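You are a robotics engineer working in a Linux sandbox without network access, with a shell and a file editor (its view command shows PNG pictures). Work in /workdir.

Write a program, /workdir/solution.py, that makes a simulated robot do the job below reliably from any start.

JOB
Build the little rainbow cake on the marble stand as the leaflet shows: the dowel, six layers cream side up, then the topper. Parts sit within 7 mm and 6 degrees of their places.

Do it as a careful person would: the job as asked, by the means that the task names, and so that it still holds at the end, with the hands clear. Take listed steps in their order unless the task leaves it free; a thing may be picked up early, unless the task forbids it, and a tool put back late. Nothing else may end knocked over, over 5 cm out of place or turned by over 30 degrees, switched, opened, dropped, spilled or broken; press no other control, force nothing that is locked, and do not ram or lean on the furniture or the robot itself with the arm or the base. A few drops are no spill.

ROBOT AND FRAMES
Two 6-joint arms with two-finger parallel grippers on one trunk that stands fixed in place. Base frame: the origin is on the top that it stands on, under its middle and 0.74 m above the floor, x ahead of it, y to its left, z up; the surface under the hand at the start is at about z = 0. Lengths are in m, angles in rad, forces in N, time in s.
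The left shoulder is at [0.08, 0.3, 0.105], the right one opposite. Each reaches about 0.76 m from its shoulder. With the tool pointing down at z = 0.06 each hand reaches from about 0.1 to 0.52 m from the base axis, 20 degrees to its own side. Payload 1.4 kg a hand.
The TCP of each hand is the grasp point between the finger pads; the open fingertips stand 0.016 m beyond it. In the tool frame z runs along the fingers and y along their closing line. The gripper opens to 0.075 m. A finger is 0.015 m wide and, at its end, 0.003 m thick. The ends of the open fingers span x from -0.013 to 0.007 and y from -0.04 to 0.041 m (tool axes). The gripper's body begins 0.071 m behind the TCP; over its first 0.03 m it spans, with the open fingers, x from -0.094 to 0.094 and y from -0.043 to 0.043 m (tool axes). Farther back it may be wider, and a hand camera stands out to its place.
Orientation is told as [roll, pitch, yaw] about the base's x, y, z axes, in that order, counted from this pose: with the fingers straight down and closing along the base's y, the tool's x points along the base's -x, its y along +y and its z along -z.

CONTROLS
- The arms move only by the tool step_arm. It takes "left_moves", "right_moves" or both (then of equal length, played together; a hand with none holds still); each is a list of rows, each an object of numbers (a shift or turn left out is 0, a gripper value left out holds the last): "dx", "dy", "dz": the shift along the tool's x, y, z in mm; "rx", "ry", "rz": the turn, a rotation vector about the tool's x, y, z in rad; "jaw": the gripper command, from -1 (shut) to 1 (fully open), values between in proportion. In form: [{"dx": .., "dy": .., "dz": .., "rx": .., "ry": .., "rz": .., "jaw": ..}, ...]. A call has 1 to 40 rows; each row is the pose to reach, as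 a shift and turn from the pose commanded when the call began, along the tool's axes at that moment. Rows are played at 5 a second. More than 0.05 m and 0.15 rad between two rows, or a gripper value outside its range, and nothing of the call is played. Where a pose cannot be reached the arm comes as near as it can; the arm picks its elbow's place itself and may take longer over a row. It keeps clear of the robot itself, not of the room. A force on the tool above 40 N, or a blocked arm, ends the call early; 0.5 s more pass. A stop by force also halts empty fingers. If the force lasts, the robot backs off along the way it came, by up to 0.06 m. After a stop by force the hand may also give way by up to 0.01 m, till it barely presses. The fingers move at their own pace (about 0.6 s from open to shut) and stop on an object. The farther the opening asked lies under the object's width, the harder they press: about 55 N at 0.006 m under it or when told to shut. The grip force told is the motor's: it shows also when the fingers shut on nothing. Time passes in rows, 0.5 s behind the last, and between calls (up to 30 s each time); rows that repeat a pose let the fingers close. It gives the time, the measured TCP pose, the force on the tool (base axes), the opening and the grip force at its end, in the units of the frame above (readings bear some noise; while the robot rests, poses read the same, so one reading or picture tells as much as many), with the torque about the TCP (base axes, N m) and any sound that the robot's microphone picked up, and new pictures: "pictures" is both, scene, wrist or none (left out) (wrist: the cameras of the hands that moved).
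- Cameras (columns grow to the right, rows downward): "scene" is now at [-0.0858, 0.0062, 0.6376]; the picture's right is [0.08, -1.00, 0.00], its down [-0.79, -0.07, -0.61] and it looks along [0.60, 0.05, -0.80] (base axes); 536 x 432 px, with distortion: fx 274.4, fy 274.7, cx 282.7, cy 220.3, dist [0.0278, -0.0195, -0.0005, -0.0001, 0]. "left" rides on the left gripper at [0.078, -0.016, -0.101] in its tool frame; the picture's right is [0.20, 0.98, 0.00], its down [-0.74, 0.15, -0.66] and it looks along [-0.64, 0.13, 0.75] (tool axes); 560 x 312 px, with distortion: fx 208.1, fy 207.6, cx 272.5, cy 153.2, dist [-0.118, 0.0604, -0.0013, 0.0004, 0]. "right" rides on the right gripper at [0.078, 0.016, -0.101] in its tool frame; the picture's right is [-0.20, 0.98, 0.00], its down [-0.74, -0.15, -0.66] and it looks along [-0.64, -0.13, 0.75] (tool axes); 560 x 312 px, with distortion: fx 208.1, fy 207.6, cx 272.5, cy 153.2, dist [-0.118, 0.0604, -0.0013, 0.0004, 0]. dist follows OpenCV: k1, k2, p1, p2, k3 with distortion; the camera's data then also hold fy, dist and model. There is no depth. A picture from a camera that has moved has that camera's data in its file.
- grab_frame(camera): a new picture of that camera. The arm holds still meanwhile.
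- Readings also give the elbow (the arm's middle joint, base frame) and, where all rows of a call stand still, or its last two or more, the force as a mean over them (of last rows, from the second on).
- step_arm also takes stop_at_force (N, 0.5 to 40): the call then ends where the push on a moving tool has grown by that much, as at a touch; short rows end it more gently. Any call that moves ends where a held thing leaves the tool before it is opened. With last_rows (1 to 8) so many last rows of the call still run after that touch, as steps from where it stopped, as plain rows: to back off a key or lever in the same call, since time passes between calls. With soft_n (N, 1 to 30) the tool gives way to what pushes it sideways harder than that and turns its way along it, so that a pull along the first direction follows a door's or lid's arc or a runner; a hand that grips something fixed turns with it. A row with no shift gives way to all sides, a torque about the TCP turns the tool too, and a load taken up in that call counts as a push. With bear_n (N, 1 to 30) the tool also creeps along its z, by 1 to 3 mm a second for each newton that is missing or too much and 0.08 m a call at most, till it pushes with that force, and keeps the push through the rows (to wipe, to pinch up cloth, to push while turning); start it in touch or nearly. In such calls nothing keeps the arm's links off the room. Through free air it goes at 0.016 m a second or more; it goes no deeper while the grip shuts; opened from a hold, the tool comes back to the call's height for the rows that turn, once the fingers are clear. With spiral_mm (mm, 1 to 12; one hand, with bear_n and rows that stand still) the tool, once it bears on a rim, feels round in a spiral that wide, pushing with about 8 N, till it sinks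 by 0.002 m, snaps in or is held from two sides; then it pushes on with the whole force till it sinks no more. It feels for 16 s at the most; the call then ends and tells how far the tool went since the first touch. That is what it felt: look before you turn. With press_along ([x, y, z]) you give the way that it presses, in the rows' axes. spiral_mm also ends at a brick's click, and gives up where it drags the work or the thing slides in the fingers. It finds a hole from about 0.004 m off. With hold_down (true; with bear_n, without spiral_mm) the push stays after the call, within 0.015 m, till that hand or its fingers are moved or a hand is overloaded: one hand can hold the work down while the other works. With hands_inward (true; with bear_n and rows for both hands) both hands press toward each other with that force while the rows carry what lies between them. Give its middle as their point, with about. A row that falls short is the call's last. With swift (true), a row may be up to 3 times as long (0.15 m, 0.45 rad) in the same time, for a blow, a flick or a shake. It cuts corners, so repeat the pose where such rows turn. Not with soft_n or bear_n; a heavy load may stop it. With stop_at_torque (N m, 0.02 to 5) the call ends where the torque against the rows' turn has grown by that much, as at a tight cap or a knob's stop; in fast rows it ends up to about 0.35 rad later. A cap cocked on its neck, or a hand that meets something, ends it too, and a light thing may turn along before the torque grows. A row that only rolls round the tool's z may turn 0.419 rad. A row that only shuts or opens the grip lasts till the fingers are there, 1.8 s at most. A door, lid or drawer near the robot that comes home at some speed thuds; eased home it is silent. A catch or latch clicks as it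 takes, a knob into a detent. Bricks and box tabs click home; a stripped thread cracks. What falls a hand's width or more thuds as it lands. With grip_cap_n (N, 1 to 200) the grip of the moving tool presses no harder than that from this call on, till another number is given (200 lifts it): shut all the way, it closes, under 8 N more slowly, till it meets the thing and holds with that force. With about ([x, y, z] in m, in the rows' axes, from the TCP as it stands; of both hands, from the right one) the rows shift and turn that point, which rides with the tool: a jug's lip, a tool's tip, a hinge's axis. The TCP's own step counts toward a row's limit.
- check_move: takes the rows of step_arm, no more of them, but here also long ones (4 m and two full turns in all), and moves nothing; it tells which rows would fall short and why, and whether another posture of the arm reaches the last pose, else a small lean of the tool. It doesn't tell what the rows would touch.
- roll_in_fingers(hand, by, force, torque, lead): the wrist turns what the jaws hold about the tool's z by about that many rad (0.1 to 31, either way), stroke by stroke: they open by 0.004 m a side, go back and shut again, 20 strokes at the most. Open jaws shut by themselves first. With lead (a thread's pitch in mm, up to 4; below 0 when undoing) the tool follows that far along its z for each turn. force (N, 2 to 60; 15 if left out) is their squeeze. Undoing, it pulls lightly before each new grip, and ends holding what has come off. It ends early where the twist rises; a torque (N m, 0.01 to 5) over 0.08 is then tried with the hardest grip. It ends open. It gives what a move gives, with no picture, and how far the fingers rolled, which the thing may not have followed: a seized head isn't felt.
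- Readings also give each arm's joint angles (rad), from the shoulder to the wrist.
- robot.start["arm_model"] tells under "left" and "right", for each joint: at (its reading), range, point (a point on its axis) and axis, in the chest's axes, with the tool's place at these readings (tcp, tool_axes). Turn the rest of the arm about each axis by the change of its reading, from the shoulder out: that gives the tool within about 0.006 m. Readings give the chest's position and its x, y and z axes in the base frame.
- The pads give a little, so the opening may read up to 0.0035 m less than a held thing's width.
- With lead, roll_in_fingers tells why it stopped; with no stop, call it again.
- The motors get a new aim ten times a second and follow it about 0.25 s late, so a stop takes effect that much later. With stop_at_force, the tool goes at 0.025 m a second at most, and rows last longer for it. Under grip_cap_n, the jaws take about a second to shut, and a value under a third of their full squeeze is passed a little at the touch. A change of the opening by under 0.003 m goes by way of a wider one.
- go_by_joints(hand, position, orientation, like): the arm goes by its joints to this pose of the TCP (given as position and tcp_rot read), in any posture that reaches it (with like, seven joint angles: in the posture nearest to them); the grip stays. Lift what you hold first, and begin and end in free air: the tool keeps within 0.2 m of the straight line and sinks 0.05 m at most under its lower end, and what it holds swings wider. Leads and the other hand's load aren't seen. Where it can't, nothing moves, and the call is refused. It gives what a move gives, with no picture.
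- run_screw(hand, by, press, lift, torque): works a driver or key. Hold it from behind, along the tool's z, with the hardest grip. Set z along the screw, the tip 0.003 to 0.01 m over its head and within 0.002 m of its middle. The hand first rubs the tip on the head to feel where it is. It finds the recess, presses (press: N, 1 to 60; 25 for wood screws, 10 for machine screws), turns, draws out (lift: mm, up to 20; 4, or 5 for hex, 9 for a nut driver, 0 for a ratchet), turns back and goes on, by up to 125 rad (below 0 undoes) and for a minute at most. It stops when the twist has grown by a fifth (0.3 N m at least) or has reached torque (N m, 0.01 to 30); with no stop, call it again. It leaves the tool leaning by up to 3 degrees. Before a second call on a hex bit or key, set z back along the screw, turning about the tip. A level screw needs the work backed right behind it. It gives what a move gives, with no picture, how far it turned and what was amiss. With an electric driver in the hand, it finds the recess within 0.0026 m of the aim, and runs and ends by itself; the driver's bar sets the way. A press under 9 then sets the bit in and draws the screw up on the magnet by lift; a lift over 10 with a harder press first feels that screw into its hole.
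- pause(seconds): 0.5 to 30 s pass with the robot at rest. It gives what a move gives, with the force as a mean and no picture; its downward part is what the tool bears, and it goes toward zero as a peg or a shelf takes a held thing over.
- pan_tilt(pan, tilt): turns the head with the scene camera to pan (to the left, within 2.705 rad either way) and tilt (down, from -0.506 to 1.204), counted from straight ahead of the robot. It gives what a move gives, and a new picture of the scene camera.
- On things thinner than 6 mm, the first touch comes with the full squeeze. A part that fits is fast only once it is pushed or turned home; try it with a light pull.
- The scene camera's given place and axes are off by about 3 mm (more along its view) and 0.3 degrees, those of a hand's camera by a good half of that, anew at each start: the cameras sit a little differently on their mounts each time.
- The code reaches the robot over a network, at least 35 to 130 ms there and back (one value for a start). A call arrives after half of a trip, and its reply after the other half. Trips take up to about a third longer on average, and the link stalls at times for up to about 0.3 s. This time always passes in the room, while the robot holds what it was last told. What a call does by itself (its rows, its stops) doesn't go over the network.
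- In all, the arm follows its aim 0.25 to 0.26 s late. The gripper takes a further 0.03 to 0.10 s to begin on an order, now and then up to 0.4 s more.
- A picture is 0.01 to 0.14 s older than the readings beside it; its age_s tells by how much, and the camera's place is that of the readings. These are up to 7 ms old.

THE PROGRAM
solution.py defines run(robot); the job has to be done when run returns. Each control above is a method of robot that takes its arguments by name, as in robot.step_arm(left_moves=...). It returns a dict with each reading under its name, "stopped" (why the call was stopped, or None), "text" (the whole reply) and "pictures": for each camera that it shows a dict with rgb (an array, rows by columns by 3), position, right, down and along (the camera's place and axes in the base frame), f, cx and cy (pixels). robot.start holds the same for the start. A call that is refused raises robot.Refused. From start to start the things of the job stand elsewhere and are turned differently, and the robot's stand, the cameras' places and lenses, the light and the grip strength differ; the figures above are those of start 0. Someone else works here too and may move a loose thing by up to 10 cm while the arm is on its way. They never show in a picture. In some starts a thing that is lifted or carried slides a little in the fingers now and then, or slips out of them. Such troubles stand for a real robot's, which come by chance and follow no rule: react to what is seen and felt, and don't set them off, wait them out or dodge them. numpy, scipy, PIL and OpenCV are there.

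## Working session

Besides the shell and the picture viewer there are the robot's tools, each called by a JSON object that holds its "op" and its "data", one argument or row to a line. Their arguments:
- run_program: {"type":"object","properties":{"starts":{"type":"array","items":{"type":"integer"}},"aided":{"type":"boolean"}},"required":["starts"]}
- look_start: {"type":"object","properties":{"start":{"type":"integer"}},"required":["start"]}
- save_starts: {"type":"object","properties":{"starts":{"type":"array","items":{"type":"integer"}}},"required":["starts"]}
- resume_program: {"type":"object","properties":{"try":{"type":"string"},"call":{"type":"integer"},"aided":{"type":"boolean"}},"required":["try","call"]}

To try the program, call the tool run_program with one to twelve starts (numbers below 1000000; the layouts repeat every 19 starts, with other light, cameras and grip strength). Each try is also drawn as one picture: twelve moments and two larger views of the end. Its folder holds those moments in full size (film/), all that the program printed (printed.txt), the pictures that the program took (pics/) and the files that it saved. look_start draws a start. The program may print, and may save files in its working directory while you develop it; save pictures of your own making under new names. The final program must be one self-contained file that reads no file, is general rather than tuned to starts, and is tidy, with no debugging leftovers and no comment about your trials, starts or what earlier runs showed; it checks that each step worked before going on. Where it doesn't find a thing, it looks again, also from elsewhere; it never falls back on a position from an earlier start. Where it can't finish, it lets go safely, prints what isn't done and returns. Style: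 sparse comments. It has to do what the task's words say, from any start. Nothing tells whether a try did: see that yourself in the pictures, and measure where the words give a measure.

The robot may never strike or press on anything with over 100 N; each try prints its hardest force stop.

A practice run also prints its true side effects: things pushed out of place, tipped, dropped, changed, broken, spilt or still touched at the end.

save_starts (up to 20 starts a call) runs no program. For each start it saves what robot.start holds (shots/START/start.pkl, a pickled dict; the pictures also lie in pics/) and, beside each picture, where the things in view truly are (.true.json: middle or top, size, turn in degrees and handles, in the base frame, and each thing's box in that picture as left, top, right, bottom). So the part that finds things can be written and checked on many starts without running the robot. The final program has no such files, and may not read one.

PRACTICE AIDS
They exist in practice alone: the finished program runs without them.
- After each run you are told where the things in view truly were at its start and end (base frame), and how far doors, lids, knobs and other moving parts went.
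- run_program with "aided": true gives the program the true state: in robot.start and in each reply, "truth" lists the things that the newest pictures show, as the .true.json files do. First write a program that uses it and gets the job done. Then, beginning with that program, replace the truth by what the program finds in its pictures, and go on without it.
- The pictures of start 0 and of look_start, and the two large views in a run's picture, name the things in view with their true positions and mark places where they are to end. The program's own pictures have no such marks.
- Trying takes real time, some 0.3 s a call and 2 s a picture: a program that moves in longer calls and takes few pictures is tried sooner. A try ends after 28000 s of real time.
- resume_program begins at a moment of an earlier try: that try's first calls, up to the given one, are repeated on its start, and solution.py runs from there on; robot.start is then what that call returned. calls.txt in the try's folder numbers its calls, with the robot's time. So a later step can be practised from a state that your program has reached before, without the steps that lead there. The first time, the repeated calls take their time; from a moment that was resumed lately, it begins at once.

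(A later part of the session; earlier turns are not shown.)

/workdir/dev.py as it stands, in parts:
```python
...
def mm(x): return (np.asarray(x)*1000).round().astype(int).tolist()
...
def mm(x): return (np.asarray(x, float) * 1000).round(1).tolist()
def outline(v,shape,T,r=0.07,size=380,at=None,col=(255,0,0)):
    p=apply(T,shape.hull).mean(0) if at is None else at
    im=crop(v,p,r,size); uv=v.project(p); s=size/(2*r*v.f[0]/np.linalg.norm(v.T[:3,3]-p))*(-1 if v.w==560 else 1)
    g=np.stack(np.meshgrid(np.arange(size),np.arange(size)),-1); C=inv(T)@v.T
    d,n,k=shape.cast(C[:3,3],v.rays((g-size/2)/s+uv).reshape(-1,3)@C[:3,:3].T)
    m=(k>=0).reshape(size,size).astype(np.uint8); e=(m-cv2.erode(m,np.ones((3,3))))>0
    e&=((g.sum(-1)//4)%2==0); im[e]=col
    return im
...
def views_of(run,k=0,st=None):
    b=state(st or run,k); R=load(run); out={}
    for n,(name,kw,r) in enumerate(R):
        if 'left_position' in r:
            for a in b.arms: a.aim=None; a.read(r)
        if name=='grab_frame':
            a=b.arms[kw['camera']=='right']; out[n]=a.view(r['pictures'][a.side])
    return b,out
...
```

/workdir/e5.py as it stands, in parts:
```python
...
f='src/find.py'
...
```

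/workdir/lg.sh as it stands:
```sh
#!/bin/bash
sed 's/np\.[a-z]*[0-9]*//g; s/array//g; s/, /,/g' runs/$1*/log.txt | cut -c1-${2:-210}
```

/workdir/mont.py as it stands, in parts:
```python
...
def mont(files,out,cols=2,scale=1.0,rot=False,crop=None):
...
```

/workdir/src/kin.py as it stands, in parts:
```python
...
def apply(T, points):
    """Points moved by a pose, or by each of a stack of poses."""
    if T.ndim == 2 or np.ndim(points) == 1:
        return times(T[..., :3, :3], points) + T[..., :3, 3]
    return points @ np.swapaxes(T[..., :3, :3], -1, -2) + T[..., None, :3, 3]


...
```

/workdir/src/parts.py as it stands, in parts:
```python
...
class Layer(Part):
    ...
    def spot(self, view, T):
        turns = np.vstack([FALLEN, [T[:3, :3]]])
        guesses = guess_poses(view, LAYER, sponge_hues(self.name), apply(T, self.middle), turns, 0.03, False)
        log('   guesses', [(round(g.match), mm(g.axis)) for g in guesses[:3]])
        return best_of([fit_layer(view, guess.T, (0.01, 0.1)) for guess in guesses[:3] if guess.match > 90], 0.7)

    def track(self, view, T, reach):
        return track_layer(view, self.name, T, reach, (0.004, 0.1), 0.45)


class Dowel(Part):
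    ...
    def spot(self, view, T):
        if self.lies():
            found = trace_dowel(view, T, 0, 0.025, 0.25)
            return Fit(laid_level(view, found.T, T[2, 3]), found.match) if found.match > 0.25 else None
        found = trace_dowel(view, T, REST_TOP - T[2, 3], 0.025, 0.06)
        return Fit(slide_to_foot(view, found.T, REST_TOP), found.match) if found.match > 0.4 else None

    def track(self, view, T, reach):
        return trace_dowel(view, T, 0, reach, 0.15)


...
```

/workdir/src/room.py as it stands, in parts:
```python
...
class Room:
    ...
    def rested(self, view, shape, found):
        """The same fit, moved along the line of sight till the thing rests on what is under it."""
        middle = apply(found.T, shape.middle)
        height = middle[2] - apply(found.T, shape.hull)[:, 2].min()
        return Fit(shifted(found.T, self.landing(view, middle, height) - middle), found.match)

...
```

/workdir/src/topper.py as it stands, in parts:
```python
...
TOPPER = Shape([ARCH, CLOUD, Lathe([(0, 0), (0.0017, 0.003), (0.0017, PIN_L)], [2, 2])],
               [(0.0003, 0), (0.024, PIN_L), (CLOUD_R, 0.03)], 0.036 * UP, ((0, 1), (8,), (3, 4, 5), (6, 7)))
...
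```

View /workdir/v/a.png

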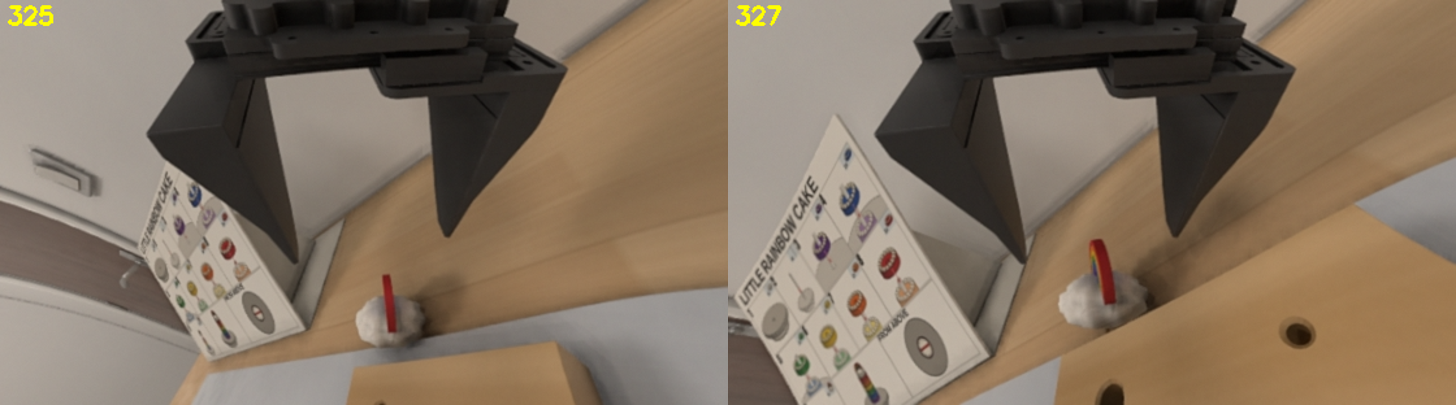

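```bash
cd /workdir && cat src/render.py && cat > t70.py <<'EOF'
from dev import *
b,V=views_of('029_start48',12)
part=b.parts[-1]; ims=[]
v=V[325]; f=part.spot(v,part.T); print(mm(apply(f.T,part.middle)),mm(v.T[:3,3]),f.match)
r=b.room.rested(v,TOPPER,f); print('rested',mm(apply(r.T,part.middle)))
ims+= [outline(v,TOPPER,f.T,0.05,380),outline(v,TOPPER,r.T,0.05,380)]
v=V[327]; g=part.track(v,f.T,0.008); print(mm(apply(g.T,part.middle)),mm(v.T[:3,3]))
h=part.spot(v,g.T); print(mm(apply(h.T,part.middle)),h.match)
ims+= [outline(v,TOPPER,g.T,0.05,380),outline(v,TOPPER,h.T,0.05,380)]
mont(ims,'v/a.png',4,1)
EOF
python3 t70.py
```

```text
class Balls:
    """Balls of one size, squashed along z."""

    def __init__(self, centres, radius, half_height, paint):
        self.scale = np.array([1 / radius, 1 / radius, 1 / half_height])
        self.centres, self.paint = np.array(centres) * self.scale, paint

    def hits(self, o, d):
        o, d = o * self.scale, d * self.scale
        length = np.sqrt(np.einsum("ij,ij->i", d, d))
        to = self.centres - o
        b = (d / length[:, None]) @ to.T
        gap = b * b - ((to * to).sum(1) - 1)
        i = np.flatnonzero((gap > 0).any(1))
        t = np.where(gap[i] > 0, b[i] - np.sqrt(np.abs(gap[i])), np.inf)
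        nearest, t = t.argmin(1), t.min(1) / length[i]
        yield i, t, unit((d[i] * t[:, None] - to[nearest]) * self.scale), self.paint


class Lathe:
    """A profile of (radius, z) points turned about z, run from the bottom outward and up."""

    def __init__(self, profile, paints, frame=np.eye(4), cut=None):
        self.profile, self.paints, self.frame, self.cut = profile, paints, frame, cut

    def hits(self, o, d):
        R = self.frame[:3, :3]
        o, d = (o - self.frame[:3, 3]) @ R, d @ R
        dd, od, oo = d[:, 0] ** 2 + d[:, 1] ** 2, d[:, :2] @ o[:2], o[:2] @ o[:2]
        near = np.flatnonzero(od * od > dd * (oo - max(r for r, _ in self.profile) ** 2))
        d, dd, od = d[near], dd[near], od[near]
        dz = np.where(np.abs(d[:, 2]) < 1e-9, 1e-9, d[:, 2])
        for (r0, z0), (r1, z1), paint in zip(self.profile, self.profile[1:], self.paints):
            if z0 == z1:
                t = (z0 - o[2]) / dz
                r2 = oo + t * (2 * od + t * dd)
                ok = (r2 >= min(r0, r1) ** 2) & (r2 <= max(r0, r1) ** 2) & (dz * (r1 - r0) > 0)
            else:
                slope = (r1 - r0) / (z1 - z0)
                r = r0 + slope * (o[2] - z0)
                a, b = dd - (slope * dz) ** 2 + 1e-12, od - r * slope * dz
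                gap = b * b - a * (oo - r * r)
                t = (-b - np.sign(z1 - z0) * np.sqrt(np.abs(gap))) / a
                z = o[2] + t * dz
                ok = (gap > 0) & (z >= min(z0, z1)) & (z <= max(z0, z1))
            if self.cut is not None:
                ok &= o[1] + t * d[:, 1] > self.cut
            i = np.flatnonzero(ok & (t > 0))
            normal = np.empty((len(i), 3))
            normal[:, :2] = unit(o[:2] + d[i, :2] * t[i, None] + 1e-12) * (z1 - z0)
            normal[:, 2] = r0 - r1
            yield near[i], t[i], normal / np.hypot(z1 - z0, r1 - r0) @ R.T, paint


class Shape:
    """groups lists the paints that are plain, of a first hue, of a second hue and of any other."""

    def __init__(self, parts, rings, middle=None, groups=None):
        self.parts, self.middle, self.groups = parts, middle, groups
        self.hull = np.vstack([ring(r, z, 16) for r, z in rings])

    def cast(self, o, d):
        depth, normal, paint = np.full(len(d), np.inf), np.zeros((len(d), 3)), np.full(len(d), -1)
        for part in self.parts:
            for i, t, n, k in part.hits(o, d):
                front = t < depth[i]
                i = i[front]
                depth[i], normal[i], paint[i] = t[front], n[front], k
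        return depth, normal, paint


def spread(values, known):
    """Fill the unknown pixels from the nearest known ones."""
    known = known.astype(np.float32)[..., None]
    both = np.concatenate([values * known, known], -1).astype(np.float32)
    both = blur(both, 1.2) + 1e-2 * blur(both, 3.0) + 1e-6 * both.mean((0, 1)) + 1e-12
    return both[..., :-1] / both[..., -1:]


class Patch:
    """The part of a picture round a thing, compared with a drawing of its shape."""

    def __init__(self, view, shape, T, stride, hidden):
        self.view, self.shape, self.stride = view, shape, stride
        local = apply(inv(view.T) @ T, shape.hull)
        uv = view.pixels(local)
        self.low = np.maximum(np.floor(uv.min(0) - 7 * stride), 0).astype(int)
        high = np.minimum(uv.max(0) + 8 * stride, [view.w, view.h])
        self.size = w, h = tuple(int(n) for n in (high - self.low) // stride)
        self.usable = min(w, h) > 8 and local[:, 2].min() > 0.01
        if not self.usable:
            return
        window = np.s_[self.low[1]:self.low[1] + h * stride, self.low[0]:self.low[0] + w * stride]
        self.rgb = blur(self.shrink(view.rgb[window]), 0.6)
        self.free = self.shrink((view.robot | hidden)[window].astype(np.float32)) < 0.3
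        n = 3 if w * h < 3000 else 2
        grid = np.stack(np.meshgrid(np.arange(w * n), np.arange(h * n)), -1)
        grid = grid + np.random.default_rng(0).random(grid.shape)
        self.rays = view.rays(grid * stride / n - 0.5 + self.low)

    def shrink(self, image):
        return cv2.resize(image, self.size, interpolation=cv2.INTER_AREA)

    def compare(self, T):
        """Normal equations for a shift and turn of T, the share of contrast explained, the colours."""
        view, fine = self.view, self.rays.shape[:2]
        C = inv(T) @ view.T
        depth, normal, paint = self.shape.cast(C[:3, 3], self.rays.reshape(-1, 3) @ C[:3, :3].T)
        hit = paint >= 0
        cover = self.shrink(hit.reshape(fine).astype(np.float32))
        alpha = blur(cover, 1.0)
        use = self.free & (blur(cover, 1.4) > 0.03)
        if (use & (cover > 0.5)).sum() < 12:
            return None
        back = spread(self.rgb, self.free & (alpha < 0.02)) * (1 - alpha[..., None])
        light = np.c_[np.ones(len(hit)), normal].astype(np.float32).reshape(fine + (4,))
        paints = np.flatnonzero(np.bincount(paint[hit]))
        masks = [(paint == k).reshape(fine + (1,)) for k in paints]
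        basis = np.concatenate([blur(self.shrink(light * m), 1.0) for m in masks], -1)
        A, y = basis[use].astype(float), (self.rgb - back)[use]
        ridge = np.diag(np.tile([1e-2, 0.3, 0.3, 0.3], len(paints)))
        weight = np.ones(len(A))
        for _ in range(2):
            tint = np.linalg.solve((A.T * weight) @ A + ridge, (A.T * weight) @ y)
            error = np.linalg.norm(y - A @ tint, axis=1)
            weight = 1 / (1 + (error / (3 * np.median(error) + 8)) ** 2)
        drawn = (basis @ tint.astype(np.float32) + back).astype(np.float32)
        gv, gu = (g[use] for g in np.gradient(drawn, axis=(0, 1)))
        far = self.shrink(np.where(hit, depth, 0).reshape(fine).astype(np.float32))
        far = blur(far, 1.4)[use] / blur(cover, 1.4)[use]
        local = unit(self.shrink(self.rays)[use]) * far[:, None]
        lever = apply(view.T, local) - T[:3, 3]
        moves = np.stack([np.broadcast_to(e, lever.shape) for e in np.eye(3)] + [np.cross(e, lever) for e in np.eye(3)])
        flow = (view.pixels(local + 1e-5 * moves @ view.T[:3, :3]) - view.pixels(local)) / (1e-5 * self.stride)
        J = -(flow[..., :1] * gu + flow[..., 1:] * gv)
        J = np.concatenate([J, cv2.Laplacian(drawn, -1)[use][None]])
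        J = J - A @ (np.linalg.solve((A.T * weight) @ A + ridge, A.T * weight) @ J)
        miss = y - A @ tint
        noise = 8 * ((weight * error ** 2).sum() / (3 * weight.sum()) + 1)
        Jw = (J * weight[:, None]).reshape(7, -1) / noise
        H, g = Jw @ J.reshape(7, -1).T, Jw @ miss.ravel()
        H[6, 6] += 10
        H, g = H[:6, :6] - np.outer(H[:6, 6], H[6, :6]) / H[6, 6], g[:6] - H[:6, 6] * g[6] / H[6, 6]
        sv, su = (s[use] for s in np.gradient(self.rgb, axis=(0, 1)))
        match = (su * gu + sv * gv).sum() / np.sqrt((su ** 2 + sv ** 2).sum() * (gu ** 2 + gv ** 2).sum() + 1e-9)
        colours = {}
        for j, k in enumerate(paints):
            share = A[:, 4 * j]
            if share.sum() > 1:
                colours[k] = A[:, 4 * j:4 * j + 4].sum(0) @ tint[4 * j:4 * j + 4] / share.sum()
        return H, g, match, colours


class Fit:
    def __init__(self, T, match=0.0, colours=None):
        self.T, self.match, self.colours = T, match, colours or {}
        self.p, self.axis = T[:3, 3], T[:3, 2]


def best_of(fits, least=-np.inf):
    return max((found for found in fits if found and found.match > least), key=lambda found: found.match, default=None)


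def fit(view, shape, T, strides, loose, hidden=False, locked=(0, 0, 0)):
    """Move a shape till its drawing matches the picture; loose says how far it may shift and turn, but not about locked."""
    first, result = T, Fit(T)
    prior = np.diag(np.r_[np.ones(3) / loose[0], np.ones(3) / loose[1]] ** 2)
    prior[3:, 3:] += 1e6 * np.outer(locked, locked)
    for stride in strides:
        patch = Patch(view, shape, T, stride, hidden)
        for _ in range(7):
            terms = patch.usable and patch.compare(T)
            if not terms:
                break
            H, g, match, colours = terms
            gone = np.r_[T[:3, 3] - first[:3, 3], rotvec(T[:3, :3] @ first[:3, :3].T)]
            step = np.linalg.solve(H + prior, g - prior @ gone)
            after = apply(pose(rot(step[3:]) @ T[:3, :3], T[:3, 3] + step[:3]), shape.hull)
            moved = np.abs(view.project(after) - view.project(apply(T, shape.hull))).max() / stride
            step *= min(1.0, 3.0 / (moved + 1e-9))
            T = pose(rot(step[3:]) @ T[:3, :3], T[:3, 3] + step[:3])
            result = Fit(T, match, colours)
            if moved < (0.08 if stride == strides[-1] else 0.2):
                break
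    return result


def edge_tensor(image, faint):
    """Strength and doubled direction of the edges, the strength levelled off above faint."""
    gv, gu = np.gradient(image, axis=(0, 1))
    uu, vv, uv = (blur((a * b).sum(-1), 0.5) for a, b in ((gu, gu), (gv, gv), (gu, gv)))
    return np.stack([uu + vv, uu - vv, 2 * uv]) / (uu + vv + faint ** 2)


def seek(view, shape, T, reach, hidden=False, count=3):
    """Poses across the line of sight, best first, where the shape's edges lie on the picture's."""
    hull = apply(inv(view.T) @ T, shape.hull)
    middle, uv = hull.mean(0), view.pixels(hull)
    pad = int(1.2 * reach * view.f[0] / max(middle[2], 0.08)) + 1
    low = np.maximum(uv.min(0) - 4, -pad).astype(int)
    high = np.minimum(uv.max(0) + 5, [view.w + pad, view.h + pad]).astype(int)
    if min(high - low) < 9 or hull[:, 2].min() < 0.01:
        return []
    rays = view.rays(np.stack(np.meshgrid(*map(np.arange, low, high)), -1))
    C = inv(T) @ view.T
    _, normal, paint = shape.cast(C[:3, 3], rays.reshape(-1, 3) @ C[:3, :3].T)
    drawing = np.c_[0.3 * normal, paint[:, None] == np.unique(paint)].reshape(rays.shape[:2] + (-1,))
    drawn = edge_tensor(blur(drawing.astype(np.float32), 0.9), 0.15)[1:]
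    free = ~(view.robot | hidden)
    shown = np.vstack([edge_tensor(np.log(blur(view.rgb, 0.6) + 25), 0.04)[1:] * free, [free]]).astype(np.float32)
    shown = np.pad(shown, ((0, 0), (2 * pad,) * 2, (2 * pad,) * 2))[:, low[1] + pad:high[1] + 3 * pad, low[0] + pad:high[0] + 3 * pad]
    score = sum(cv2.matchTemplate(a, b, cv2.TM_CCORR) for a, b in zip(shown, [*drawn, -0.25 * (drawn ** 2).sum(0)]))
    peaks = np.argwhere(score == ndimage.maximum_filter(score, 7))
    peaks = peaks[np.argsort(-score[tuple(peaks.T)])[:count]]
    moved = view.rays(view.pixels(middle) + peaks[:, ::-1] - pad) * norm(middle) - middle
    return [Fit(shifted(T, view.T[:3, :3] @ d), match=score[tuple(peak)] / ((drawn ** 2).sum() + 1)) for d, peak in zip(moved, peaks)]


def guess_poses(view, shape, hues, middle, turns, reach, hidden):
    """Poses near a place, best first, whose outline and colours agree with the picture."""
    cell, half = 0.002, 19
    ray = middle - view.T[:3, 3]
    steps = np.arange(-half - reach // cell, half + reach // cell + 1) * cell
    plane = middle + along(across(ray), steps) + along(np.cross(unit(ray), across(ray)), steps)[:, None]
    pixel = norm(ray) / view.f[0] / cell
    rgb = sample(view, plane, blur(view.rgb, max(0.5 / pixel, 0.3)))
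    free = (sample(view, plane, (view.robot | hidden) * 1.0) < 0.5) & view.inside(view.project(plane))
    shown = (np.vstack([hues(rgb), edge_tensor(np.log(rgb + 25), 0.06)[1:], [free]]) * free).astype(np.float32)
    inner = np.abs(steps) < (half + 0.5) * cell
    rays = unit(plane[inner][:, inner] - view.T[:3, 3])
    guesses = []
    for R in turns:
        paint = shape.cast(shape.middle - ray @ R, rays.reshape(-1, 3) @ R)[2].reshape(rays.shape[:2])
        kinds = blur(np.stack([np.isin(paint, k) for k in shape.groups], -1).astype(np.float32), max(0.7 * pixel, 0.6))
        white, first, second, other = np.moveaxis(kinds, -1, 0)
        _, *edges = 0.8 * edge_tensor(kinds, 0.2)
        plain = 0.5 * (white - first - other)
        drawn = [plain, 2 * first - white, 2 * second - white, 2 * edges[0], 2 * edges[1],
                 -0.8 * np.maximum(plain, 0) - 0.7 * (first ** 2 + second ** 2) - edges[0] ** 2 - edges[1] ** 2]
        score = sum(cv2.matchTemplate(a, b.astype(np.float32), cv2.TM_CCORR) for a, b in zip(shown, drawn))
        i, j = np.unravel_index(score.argmax(), score.shape)
        guesses.append(Fit(pose(R, plane[i + half, j + half] - R @ shape.middle), match=score[i, j]))
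    return sorted(guesses, key=lambda guess: -guess.match)


def guess_near(view, shape, hues, T, reach, roll, hidden=False):
    """The best pose across the line of sight and rolled about it by up to that much."""
    middle = apply(T, shape.middle)
    turns = turn(unit(middle - view.T[:3, 3]), np.arange(-roll, roll + 0.01, 0.15)) @ T[:3, :3]
    return max(guess_poses(view, shape, hues, middle, turns, reach, hidden),
               key=lambda guess: guess.match * (1 - 0.25 * norm(guess.axis - T[:3, 2])))
[0]    guesses [(215, [347.3, -601.6, 719.3]), (215, [347.3, -601.6, 719.3]), (139, [120.6, -684.1, 719.3])]
[509.4, -146.9, 31.2] [432.4, -276.5, 149.1] 0.7610846
rested [511.9, -143.0, 27.7]
[0]       topper 142 [0.0, 0.0, -0.0] 0.74
[0]    pin -0.4 -0.02 -5.0 4.0
[513.4, -134.7, 23.5] [417.9, -218.7, 109.8]
[0]    guesses [(190, [475.7, -516.3, 712.1]), (168, [347.3, -601.6, 719.3]), (144, [532.1, -446.5, 719.3])]
[516.1, -131.9, 21.1] 0.78160715
```

View /workdir/v/a.png

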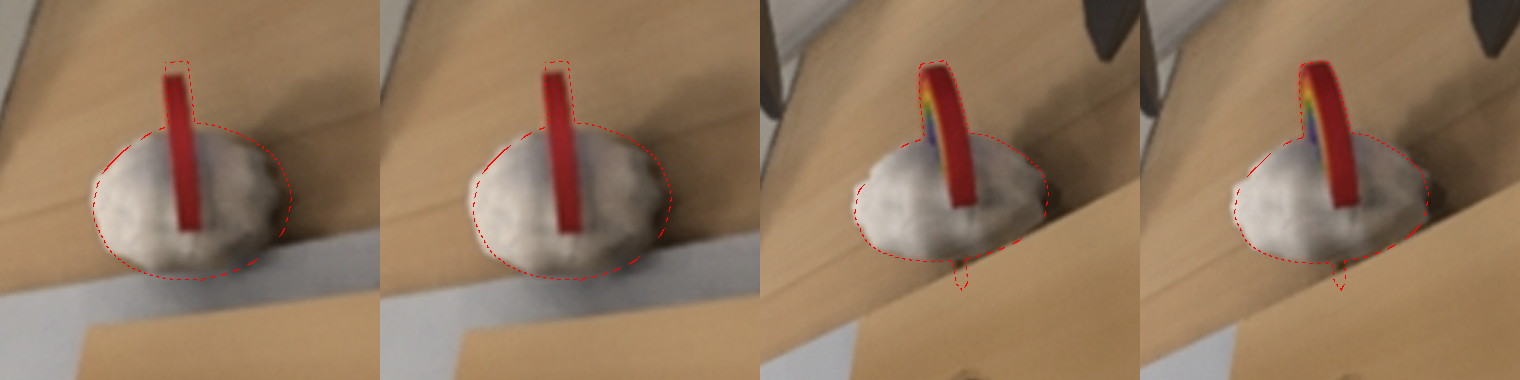

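```bash
cd /workdir && for s in 39 41 42; do echo == $s; ./lg.sh 029_start$s 200 | awk '/DROP 0/{f=1} f' | grep -v "CHECKP\|stock\|guesses" | head -27; done
```

```text
== 39
[20 49s] DROP 0 [332.3,67.0,82.5]
[22 52s] TROUBLE dowel test drop ('TRUE',[386,108,47],90,-48.0)
[27 62s] search dowel ([337.7,62.7,47.0],[719.3,694.7,0.0]) ('TRUE',[386,108,47],90,-48.0)
[27 62s] viewpoint right 871 [-0.4,0.19,0.6,0.5,0.3] room 49.3 cos 0.26
[29 70s] ends right -0.81 0.94 0.11
[29 70s] choose dowel left 2.53 lean 1.1 width [38.0,10.0] q [0.0774 0.5399 1.6941 0.9039 0.8556 0.7962]
[32 82s] spot [3.3,1.9,-8.0] ([334.8,62.5,47.0],[752.7,658.4,0.0],(0.85)) was [332.3,66.0,47.0] ('TRUE',[386,108,47],90,-48.0)
[32 82s] choose dowel left 1.83 lean 0.99 width [38.0,10.0] q [0.0807 0.632  1.5464 1.0549 0.7859 0.7061]
[34 90s] at grasp [335.5,61.5,47.0] [744.0,668.2,0.0] 0.78 off [1.5,-0.6,1.8] lag [1.1,-1.9,-0.4,-3.3,-5.2,1.8] ('TRUE',[386,108,47],90,-48.0)
[35 92s] lowered [-2.4,0.1,-7.4] beyond 5.0
[36 94s] lowered [-2.6,-0.2,-9.9] beyond 8.0
[37 95s] opening 8.4 ('TRUE',[377,114,48],91,-51.0)
[38 98s] seat cost 1.18 layover inf
[38 98s] viewpoint right 805 [0.2,0.22,0.36,-0.5,0.3] room 44.6 cos -0.18
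[41 107s]    left held [327.8,78.5,70.0] [36.8,-17.4,999.2] 0.44 mouth [335.0,67.5,42.0] [0.0,0.0,1000.0] 0.0
[42 107s]    right held [318.1,82.4,70.6] [107.0,-45.3,993.2] 0.81 mouth [339.1,67.7,46.2] [0.0,0.0,1000.0] 0.87
[42 107s]    resid 6.6
[42 107s] offset [-18.0,18.7,31.0] miss [-21.3,21.2] axis [84.8,-46.9] mouth [345.8,59.8,30.1] ('TRUE',[325,83,132],6,-104.0) 
[44 113s] TROUBLE dowel the left hand does not see its place ('TRUE',[336,69,106],2,-103.0)
[50 125s] seat cost 1.24 layover inf
[50 125s] viewpoint right 805 [0.2,0.22,0.36,-0.5,0.3] room 41.3 cos 0.07
[53 138s]    left held [332.3,72.6,77.8] [18.6,-25.2,999.5] 0.49 mouth [335.0,67.5,42.0] [0.0,0.0,1000.0] 0.0
[54 138s]    right held [319.8,78.2,78.2] [44.1,-36.7,998.4] 0.81 mouth [338.2,69.2,46.2] [0.0,-0.0,1000.0] 0.87
[54 138s]    resid 3.4
[54 138s] offset [-16.5,11.0,45.4] miss [-19.6,14.0] axis [31.6,-29.0] mouth [348.8,61.6,27.6] ('TRUE',[323,77,148],3,-93.0) 
[56 144s] TROUBLE dowel the left hand does not see its place ('TRUE',[337,69,112],1,-93.0)
[62 156s] seat cost 1.27 layover inf
== 41
[20 49s] DROP 0 [197.8,-14.6,77.4]
[22 52s] TROUBLE dowel test drop ('TRUE',[195,-22,102],1,-41.0)
[27 62s] seat cost 0.0 layover inf
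[27 62s] viewpoint left 726 [0.0,0.24,0.36,0.5,0.05] room 37.8 cos -0.53
[30 75s]    right held [198.2,-12.6,85.3] [8.6,-1.2,1000.0] 0.3 mouth [197.4,-0.7,46.3] [0.0,-0.0,1000.0] 0.46
[31 75s]    left held [201.7,-21.5,81.0] [-13.4,-10.6,999.9] 0.48 mouth [202.7,-9.8,42.9] [0.2,0.1,1000.0] 0.98
[31 75s]    resid 2.4
[31 75s] offset [-0.1,-13.4,37.3] miss [-1.4,-16.1] axis [0.5,-15.2] mouth [198.3,0.8,44.2] ('TRUE',[194,-22,109],2,-41.0) 
[33 81s] TROUBLE dowel the right hand does not see its place ('TRUE',[198,-5,101],11,-46.0)
[38 91s] seat cost 0.05 layover inf
[38 91s] viewpoint left 726 [-0.2,0.24,0.36,0.5,0.05] room 35.6 cos -0.52
[41 105s]    right held [201.9,-15.9,86.7] [-29.4,27.1,999.2] 0.2 mouth [200.5,-3.4,46.8] [-0.1,-0.1,1000.0] 0.81
[42 105s]    left held [202.4,-22.3,81.9] [-21.6,28.8,999.4] 0.04 mouth [204.3,-10.5,43.4] [0.2,0.0,1000.0] 0.97
[42 105s]    resid -3.9
[42 105s] offset [-1.2,-15.4,50.9] miss [-2.0,-17.4] axis [-12.8,17.8] mouth [203.1,-0.5,41.9] ('TRUE',[187,-30,115],15,-55.0) 
[44 111s]    right held [221.6,9.3,69.9] [-111.9,-0.3,993.7] 0.19 mouth [202.4,3.8,43.2] [-0.0,0.0,1000.0] 0.6
[45 111s]    left held [217.8,-6.7,69.5] [-138.4,-8.6,990.3] -0.15 mouth [204.0,-11.0,42.9] [0.1,0.0,1000.0] 0.97
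[45 111s]    resid -2.3
[45 111s] offset [12.8,-1.4,41.2] miss [11.3,-5.1] axis [-115.5,-37.5] mouth [208.8,10.7,32.2] ('TRUE',[195,-17,96],30,-55.0) 
[47 117s] TROUBLE dowel the right hand does not see its place ('TRUE',[199,-9,88],44,-52.0)
[53 129s] seat cost 0.05 layover inf
[53 129s] viewpoint left 726 [0.0,0.24,0.36,0.5,0.3] room 39.5 cos -0.7
[56 144s]    right held [197.4,-22.2,75.4] [17.7,23.8,999.6] 0.25 mouth [197.4,-1.0,47.1] [-0.0,0.0,1000.0] 0.38
[57 144s]    left held [176.6,-40.7,70.9] [-0.8,16.3,999.9] 0.01 mouth [203.6,-8.2,41.5] [0.2,0.0,1000.0] 0.96
[57 144s]    resid 32.1
[57 144s] TROUBLE dowel the hands' cameras disagree on where it is ('TRUE',[183,-59,111],50,-29.0)
[62 155s] seat cost 0.01 layover inf
== 42
[20 50s] DROP 0 [455.1,-172.3,91.1]
[22 53s] TROUBLE dowel test drop ('TRUE',[443,-169,98],1,-89.0)
[27 62s] seat cost 0.0 layover inf
[27 62s] viewpoint left 804 [-0.4,0.24,0.24,0.5,0.3] room 40.9 cos -0.24
[30 75s]    right held [379.2,-87.9,76.4] [-52.0,190.1,980.4] 0.41 mouth [368.2,-30.4,42.3] [0.1,0.1,1000.0] 0.96
[31 75s]    left held [368.3,-90.6,76.8] [87.7,233.8,968.3] 0.34 mouth [368.4,-31.5,46.3] [-0.0,-0.0,1000.0] 0.93
[31 75s]    resid 24.7
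[31 75s] TROUBLE dowel the hands' cameras disagree on where it is ('TRUE',[364,-94,86],23,-66.0)
[36 85s] seat cost 0.06 layover inf
[36 85s] viewpoint left 804 [0.0,0.24,0.36,0.5,0.3] room 34.5 cos 0.35
[39 99s]    right held [374.6,-88.6,79.3] [-62.5,259.6,963.7] 0.4 mouth [368.9,-31.5,42.3] [0.0,0.1,1000.0] 0.96
[40 99s]    left held [359.5,-97.4,81.1] [9.0,312.1,950.0] -0.01 mouth [367.5,-32.6,44.3] [-0.1,-0.0,1000.0] 0.95
[40 99s]    resid 20.4
[40 99s] TROUBLE dowel the hands' cameras disagree on where it is ('TRUE',[352,-91,88],25,-77.0)
[45 109s] seat cost 0.05 layover inf
[45 109s] viewpoint left 804 [-0.4,0.24,0.36,0.5,0.3] room 34.2 cos -0.43
[48 122s]    right held [376.4,-72.0,75.6] [-98.6,187.1,977.4] 0.44 mouth [368.2,-30.0,42.3] [0.0,0.1,1000.0] 0.96
[49 122s]    left held [355.1,-78.8,74.5] [-51.1,202.4,978.0] 0.3 mouth [368.7,-32.3,46.6] [-0.1,-0.0,1000.0] 0.95
[49 122s]    resid 39.3
[49 122s] TROUBLE dowel the hands' cameras disagree on where it is ('TRUE',[352,-87,87],30,-54.0)
[54 132s] seat cost 0.0 layover inf
[54 132s] viewpoint left 804 [-0.4,0.24,0.24,0.5,0.3] room 40.9 cos -0.24
[57 145s]    right held [364.8,-59.5,75.1] [-27.5,133.5,990.7] 0.27 mouth [369.2,-31.4,42.7] [0.1,0.0,1000.0] 0.96
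[58 145s]    left held [350.8,-62.0,74.6] [-33.2,131.8,990.7] 0.22 mouth [368.4,-30.8,46.3] [-0.1,-0.0,1000.0] 0.92
[58 145s]    resid 13.3
[58 145s] offset [-15.6,-36.6,28.3] miss [-18.5,-39.1] axis [-20.1,113.3] mouth [380.4,-23.0,26.9] ('TRUE',[334,-74,90],33,-64.0) 
[60 151s] TROUBLE dowel the right hand does not see its place ('TRUE',[333,-63,77],49,-62.0)
```

```bash
cd /workdir && for s in 46 50 48 53; do echo == $s; ./lg.sh 029_start$s 170 | awk '/DROP 0/{f=1} f' | grep -v "CHECKP\|stock\|guesses\|resid\|lowered" | head -$([ $s -le 50 -a $s -ne 48 ] && echo 20 || echo 36); done
```

```text
== 46
[20 49s] DROP 0 [432.7,-139.0,93.1]
[22 52s] TROUBLE dowel test drop ('TRUE',[432,-144,68],0,-81.0)
[27 62s] search dowel ([550.7,-167.4,13.0],[-978.1,207.9,0.0]) ('TRUE',[432,-144,68],0,-81.0)
[27 62s] viewpoint right 901 [-0.4,0.22,0.6,0.25,0.3] room 37.1 cos 0.13
[29 68s] viewpoint left 268 [-0.4,0.28,0.48,0.5,0.18] room 42.8 cos -0.84
[31 73s] TROUBLE dowel its ends are not to be seen ('TRUE',[520,-113,5],90,-1.0)
[36 84s] search dowel ([510.2,-164.9,10.6],[34.9,999.4,0.0]) ('TRUE',[520,-113,5],90,-1.0)
[36 84s] viewpoint left 468 [-0.4,0.22,0.6,0.25,0.3] room 48.5 cos 0.46
[38 92s] ends left 0.73 1.06 0.3
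[38 92s] choose dowel right 8.99 lean -1.94 width [38.0,10.0] q [0.248  0.8673 1.1054 1.0558 1.2341 1.7618]
[41 131s] spot [-1.1,-0.3,1.9] ([516.1,-173.6,10.6],[16.2,999.9,0.0],(1.35)) was [525.2,-173.6,10.6] ('TRUE',[520,-113,5],90,-1.0)
[41 131s] TROUBLE dowel there is no way to grasp it ('TRUE',[520,-113,5],90,-1.0)
[45 138s] search dowel ([510.2,-164.9,10.6],[34.9,999.4,0.0]) ('TRUE',[520,-113,5],90,-1.0)
[45 138s] viewpoint left 468 [-0.4,0.22,0.6,0.0,0.3] room 42.3 cos 0.46
[47 146s] ends left 0.72 1.05 0.36
[47 146s] choose dowel right 9.05 lean 2.04 width [38.0,10.0] q [ 0.2991  0.8659  1.0048  1.104   1.1417 -1.3092]
[50 186s] spot [0.3,-0.0,-1.0] ([516.8,-173.0,10.6],[12.9,999.9,0.0],(1.13)) was [522.9,-172.0,10.6] ('TRUE',[520,-113,5],90,-1.0)
[50 186s] TROUBLE dowel there is no way to grasp it ('TRUE',[520,-113,5],90,-1.0)
[54 195s] search dowel ([510.2,-164.9,10.6],[34.9,999.4,0.0]) ('TRUE',[520,-113,5],90,-1.0)
[54 195s] viewpoint left 468 [-0.4,0.22,0.6,0.25,0.3] room 48.5 cos 0.46
== 50
[22 50s] DROP 0 [402.4,-127.8,69.3]
[24 53s] TROUBLE dowel test drop ('TRUE',[397,-137,68],0,-80.0)
[29 62s] new place of yellow [140.7,-52.9,8.0]
[29 62s] search dowel ([514.2,-155.1,11.9],[-978.1,207.9,0.0]) ('TRUE',[397,-137,68],0,-80.0)
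[29 62s] viewpoint right 875 [-0.4,0.22,0.6,0.25,0.3] room 38.1 cos 0.19
[31 68s] viewpoint left 524 [-0.2,0.28,0.48,0.5,0.18] room 32.7 cos -0.74
[33 73s] TROUBLE dowel its ends are not to be seen ('TRUE',[481,-117,5],90,-12.0)
[38 83s] search dowel ([469.8,-164.6,7.3],[173.6,984.8,0.0]) ('TRUE',[481,-117,5],90,-12.0)
[38 83s] viewpoint right 985 [0.6,0.24,0.6,-0.5,0.3] room 38.6 cos 0.36
[40 89s] ends right -0.77 1.1 0.14
[40 89s] choose dowel right 6.42 lean 1.83 width [38.0,10.0] q [ 0.4158  0.7974  1.1251  1.1017  1.3627 -0.9108]
[42 99s] spot [2.9,1.4,-7.6] ([471.4,-164.0,7.3],[184.0,982.9,0.0],(1.08)) was [469.7,-163.7,7.3] ('TRUE',[481,-117,5],90,-12.0)
[42 99s] choose dowel right 5.66 lean 1.83 width [38.0,10.0] q [ 0.4139  0.7758  1.1236  1.1108  1.3602 -0.9209]
[44 110s] at grasp [471.2,-164.0,7.3] [182.0,983.3,0.0] 1.06 off [0.2,0.6,-0.4] lag [-1.7,-7.3,2.9,-4.5,-1.1,-3.2] ('TRUE',[481,-117,5],90,-12.0)
[47 115s] opening 8.1 ('TRUE',[480,-117,5],90,-12.0)
[48 118s] seat cost inf layover inf
[48 118s] TROUBLE dowel its place is out of reach ('TRUE',[480,-117,42],90,-12.0)
[53 127s] seat cost inf layover inf
[53 127s] TROUBLE dowel its place is out of reach ('TRUE',[273,-415,175],77,-119.0)
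[56 136s] seat cost inf layover inf
== 48
[20 47s] DROP 0 [383.3,-109.2,80.6]
[22 50s] TROUBLE dowel test drop ('TRUE',[376,-113,68],1,-79.0)
[27 60s] search dowel ([499.7,-138.9,13.0],[-961.3,275.6,0.0]) ('TRUE',[376,-113,68],1,-79.0)
[27 60s] viewpoint left 682 [0.4,0.19,0.6,-0.5,0.3] room 45.1 cos -0.15
[29 68s] viewpoint right 843 [0.6,0.28,0.6,-0.5,0.05] room 38.4 cos 0.97
[31 71s] TROUBLE dowel its ends are not to be seen ('TRUE',[347,-174,13],90,-25.0)
[36 82s] search dowel ([326.4,-221.0,13.0],[438.4,898.8,0.0]) ('TRUE',[347,-174,13],90,-25.0)
[36 82s] viewpoint right 953 [0.4,0.19,0.6,-0.25,0.3] room 34.7 cos 0.29
[38 88s] ends right -0.77 1.07 0.29
[38 88s] choose dowel right 6.8 lean -0.99 width [38.0,10.0] q [ 0.2586 -0.029   2.2982  0.4773  1.16   -0.8119]
[40 100s] spot [0.1,-0.9,0.4] ([376.0,-113.7,13.0],[-422.8,-906.2,0.0],(1.06)) was [375.9,-113.7,13.0] ('TRUE',[347,-174,13],90,-25.0)
[40 100s] choose dowel right 6.12 lean -0.99 width [38.0,10.0] q [ 0.2607 -0.0283  2.2989  0.4766  1.1571 -0.8104]
[42 117s] at grasp [374.7,-113.8,13.0] [-417.1,-908.9,0.0] 1.01 off [1.0,1.0,1.1] lag [-2.8,5.7,-8.5,1.3,-4.1,-4.4] ('TRUE',[347,-174,13],90,-25.0)
[44 120s] opening 8.4 ('TRUE',[348,-174,13],90,-25.0)
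[45 122s] seat cost 7.11 layover 5.95
[45 122s] lay down at [411.5,-390.2,5.0] [-866.0,-500.0,0.0]
[49 134s] choose dowel right 3.21 lean 0.89 width [38.0,10.0] q [-0.8779  0.148   2.427   0.4299  0.9224  1.7722]
[51 144s] spot [-0.6,-1.1,0.8] ([410.1,-391.0,4.4],[-880.3,-474.4,0.0],(1.05)) was [409.1,-389.2,4.4] ('TRUE',[354,-420,5],90,-61.0)
[51 144s] choose dowel right 2.54 lean 0.89 width [38.0,10.0] q [-0.8733  0.1344  2.4444  0.3909  0.9325  1.7903]
[53 152s] at grasp [410.1,-391.0,4.4] [-881.3,-472.6,0.0] 1.13 off [0.9,-2.4,2.7] lag [10.1,-3.9,2.4,-8.5,2.4,9.3] ('TRUE',[354,-420,5],90,-61.0)
[55 156s] opening 8.5 ('TRUE',[356,-422,5],90,-60.0)
[56 158s] seat cost 2.15 layover inf
[56 158s] viewpoint left 831 [0.2,0.19,0.36,0.5,0.3] room 39.7 cos -0.82
[60 172s]    right held [179.3,-121.4,67.8] [57.2,36.5,997.7] 0.46 mouth [187.5,-112.5,42.0] [0.0,0.0,1000.0] 0.0
[61 172s]    left held [178.7,-121.7,67.9] [82.2,48.8,995.4] 0.81 mouth [185.9,-119.2,53.1] [0.1,0.1,1000.0] 0.9
[61 172s] offset [-7.2,-2.4,14.8] miss [-10.4,-4.2] axis [57.0,61.1] mouth [186.5,-119.0,47.3] ('TRUE',[185,-121,129],3,166.0) 
[63 178s]    right held [185.8,-118.7,55.3] [6.1,5.8,1000.0] 0.48 mouth [184.0,-119.4,46.5] [0.2,0.0,1000.0] 0.92
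[64 178s]    left held [186.1,-119.3,61.9] [-1.0,2.0,1000.0] 0.77 mouth [186.2,-120.5,52.7] [0.1,0.1,1000.0] 0.89
[64 178s] offset [1.5,-1.8,8.2] miss [-0.7,-2.9] axis [2.1,-1.6] mouth [184.3,-116.9,44.7] ('TRUE',[188,-123,122],1,166.0) 
[66 183s]    right held [186.0,-115.5,53.8] [1.4,3.3,1000.0] 0.47 mouth [183.8,-116.6,45.1] [0.2,-0.0,1000.0] 0.91
[67 183s]    left held [186.9,-120.2,61.4] [19.0,12.7,999.7] 0.83 mouth [186.7,-121.2,52.7] [0.1,0.1,1000.0] 0.91
[67 183s] offset [1.8,-1.9,7.6] miss [-0.2,-3.0] axis [1.8,21.1] mouth [184.2,-113.6,43.0] ('TRUE',[188,-121,124],1,166.0) 
[69 188s]    right held [187.0,-113.8,50.3] [-22.3,4.4,999.7] 0.46 mouth [185.5,-113.4,42.1] [0.2,-0.1,1000.0] 0.92
[70 188s]    left held [188.8,-121.4,60.8] [-9.8,10.8,999.9] 0.83 mouth [187.4,-122.1,52.2] [0.1,0.1,1000.0] 0.9
[70 188s] offset [1.6,0.4,8.5] miss [-0.7,-0.8] axis [-8.1,14.6] mouth [185.4,-114.2,42.8] ('TRUE',[187,-120,124],2,166.0) 
[71 191s] sunk to 11.6 lag [4.8,5.9,-5.8,-6.5,4.8,8.4]
== 53
[22 56s] DROP 0 [402.6,-58.9,88.8]
[24 59s] TROUBLE dowel test drop ('TRUE',[451,-23,47],90,-51.0)
[29 69s] search dowel ([405.8,-57.1,47.0],[766.0,642.8,0.0]) ('TRUE',[451,-23,47],90,-51.0)
[29 69s] viewpoint right 933 [0.0,0.19,0.6,0.0,0.3] room 38.2 cos 0.07
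[31 75s] ends right -0.84 0.99 0.15
[31 75s] choose dowel left 3.09 lean 1.41 width [38.0,10.0] q [0.3713 0.5761 1.6976 0.2406 1.0402 1.1808]
[34 86s] spot [0.7,0.9,-6.6] ([404.6,-56.0,47.0],[777.3,629.1,0.0],(1.03)) was [404.1,-55.2,47.0] ('TRUE',[451,-23,47],90,-51.0)
[34 86s] choose dowel left 2.4 lean 1.41 width [38.0,10.0] q [0.3754 0.5519 1.7013 0.2286 1.0472 1.1938]
[36 95s] at grasp [405.3,-57.0,47.0] [772.5,635.0,0.0] 1.09 off [1.0,-2.3,-0.2] lag [0.2,-5.7,-3.7,-3.8,-0.4,-0.8] ('TRUE',[451,-23,47],90,-51.0)
[39 100s] opening 8.8 ('TRUE',[440,-13,50],98,-57.0)
[40 102s] seat cost 2.35 layover inf
[40 102s] viewpoint right 794 [0.2,0.19,0.36,-0.5,0.3] room 35.1 cos 0.0
[43 110s]    left held [412.2,-48.3,69.9] [19.5,-34.2,999.2] 0.59 mouth [405.0,-57.5,42.0] [0.0,0.0,1000.0] 0.0
[44 110s]    right held [401.9,-38.5,70.6] [68.8,-80.5,994.4] 0.19 mouth [405.7,-55.7,46.2] [0.1,0.1,1000.0] 0.94
[44 110s] offset [-3.0,18.8,19.3] miss [-4.6,20.3] axis [61.0,-62.3] mouth [415.3,-67.1,33.3] ('TRUE',[404,-46,127],15,-117.0) 
[46 116s] TROUBLE dowel the left hand does not see its place ('TRUE',[401,-60,114],10,-117.0)
[52 128s] seat cost 2.42 layover inf
[52 128s] viewpoint right 794 [0.2,0.22,0.36,-0.5,0.3] room 41.8 cos 0.31
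[55 142s]    left held [403.5,-57.0,89.5] [-16.0,-23.8,999.6] 0.45 mouth [405.0,-57.5,42.0] [0.0,0.0,1000.0] 0.0
[56 142s]    right held [383.1,-37.8,90.4] [97.7,-130.6,986.6] 0.39 mouth [405.5,-55.1,45.2] [0.1,0.0,1000.0] 0.96
[56 142s] offset [-24.3,11.3,63.9] miss [-26.0,13.4] axis [116.5,-86.5] mouth [427.8,-68.3,21.5] ('TRUE',[387,-54,163],10,-106.0) 
[58 148s] TROUBLE dowel the left hand does not see its place ('TRUE',[402,-58,107],2,-106.0)
[64 161s] seat cost inf layover 4.66
[64 161s] lay down at [349.7,111.5,13.0] [-500.0,-866.0,0.0]
[69 183s] choose dowel left 2.56 lean 1.2 width [38.0,10.0] q [ 1.0269  0.6226  1.5476  1.1641  1.8691 -0.9805]
[71 188s] spot [0.1,-2.9,-1.1] ([351.6,111.3,7.5],[-414.0,-910.3,0.0],(1.03)) was [348.3,113.4,7.5] ('TRUE',[320,42,14],90,-24.0)
[71 188s] choose dowel left 5.17 lean 1.62 width [38.0,10.0] q [ 0.8014  0.4304  1.7133  0.9804  1.4951 -1.1515]
[73 197s] spot [0.3,-0.0,-0.4] ([351.3,111.5,7.5],[-414.0,-910.3,0.0],(0.98)) was [351.6,111.3,7.5] ('TRUE',[320,42,14],90,-24.0)
[73 197s] choose dowel left 3.66 lean 1.62 width [38.0,10.0] q [ 0.8021  0.4284  1.715   0.9809  1.4953 -1.1507]
[75 211s] at grasp [352.5,110.9,7.5] [-419.5,-907.8,0.0] 0.9 off [0.4,-1.2,5.4] lag [-0.5,7.6,-1.4,-3.0,-3.0,2.1] ('TRUE',[320,42,14],90,-24.0)
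[77 217s] at grasp [351.3,111.5,7.5] [-406.6,-913.6,0.0] 0.84 off [0.2,-2.7,5.3] lag [0.8,7.1,4.8,-7.2,-2.2,0.3] ('TRUE',[320,43,14],90,-24.0)
[79 222s] at grasp [351.4,111.4,7.5] [-410.3,-911.9,0.0] 0.86 off [0.4,-2.5,5.4] lag [-1.4,13.4,0.5,-2.4,-8.1,0.7] ('TRUE',[320,43,14],90,-24.0)
[79 222s] TROUBLE dowel the fingers do not get round it ('TRUE',[320,43,14],90,-24.0)
[85 234s] search dowel ([293.9,-8.5,13.0],[438.4,898.8,0.0]) ('TRUE',[320,43,14],90,-24.0)
[85 234s] viewpoint right 967 [-0.2,0.19,0.6,0.0,0.3] room 37.3 cos 0.38
[87 241s] ends right -0.74 1.02 0.47
```

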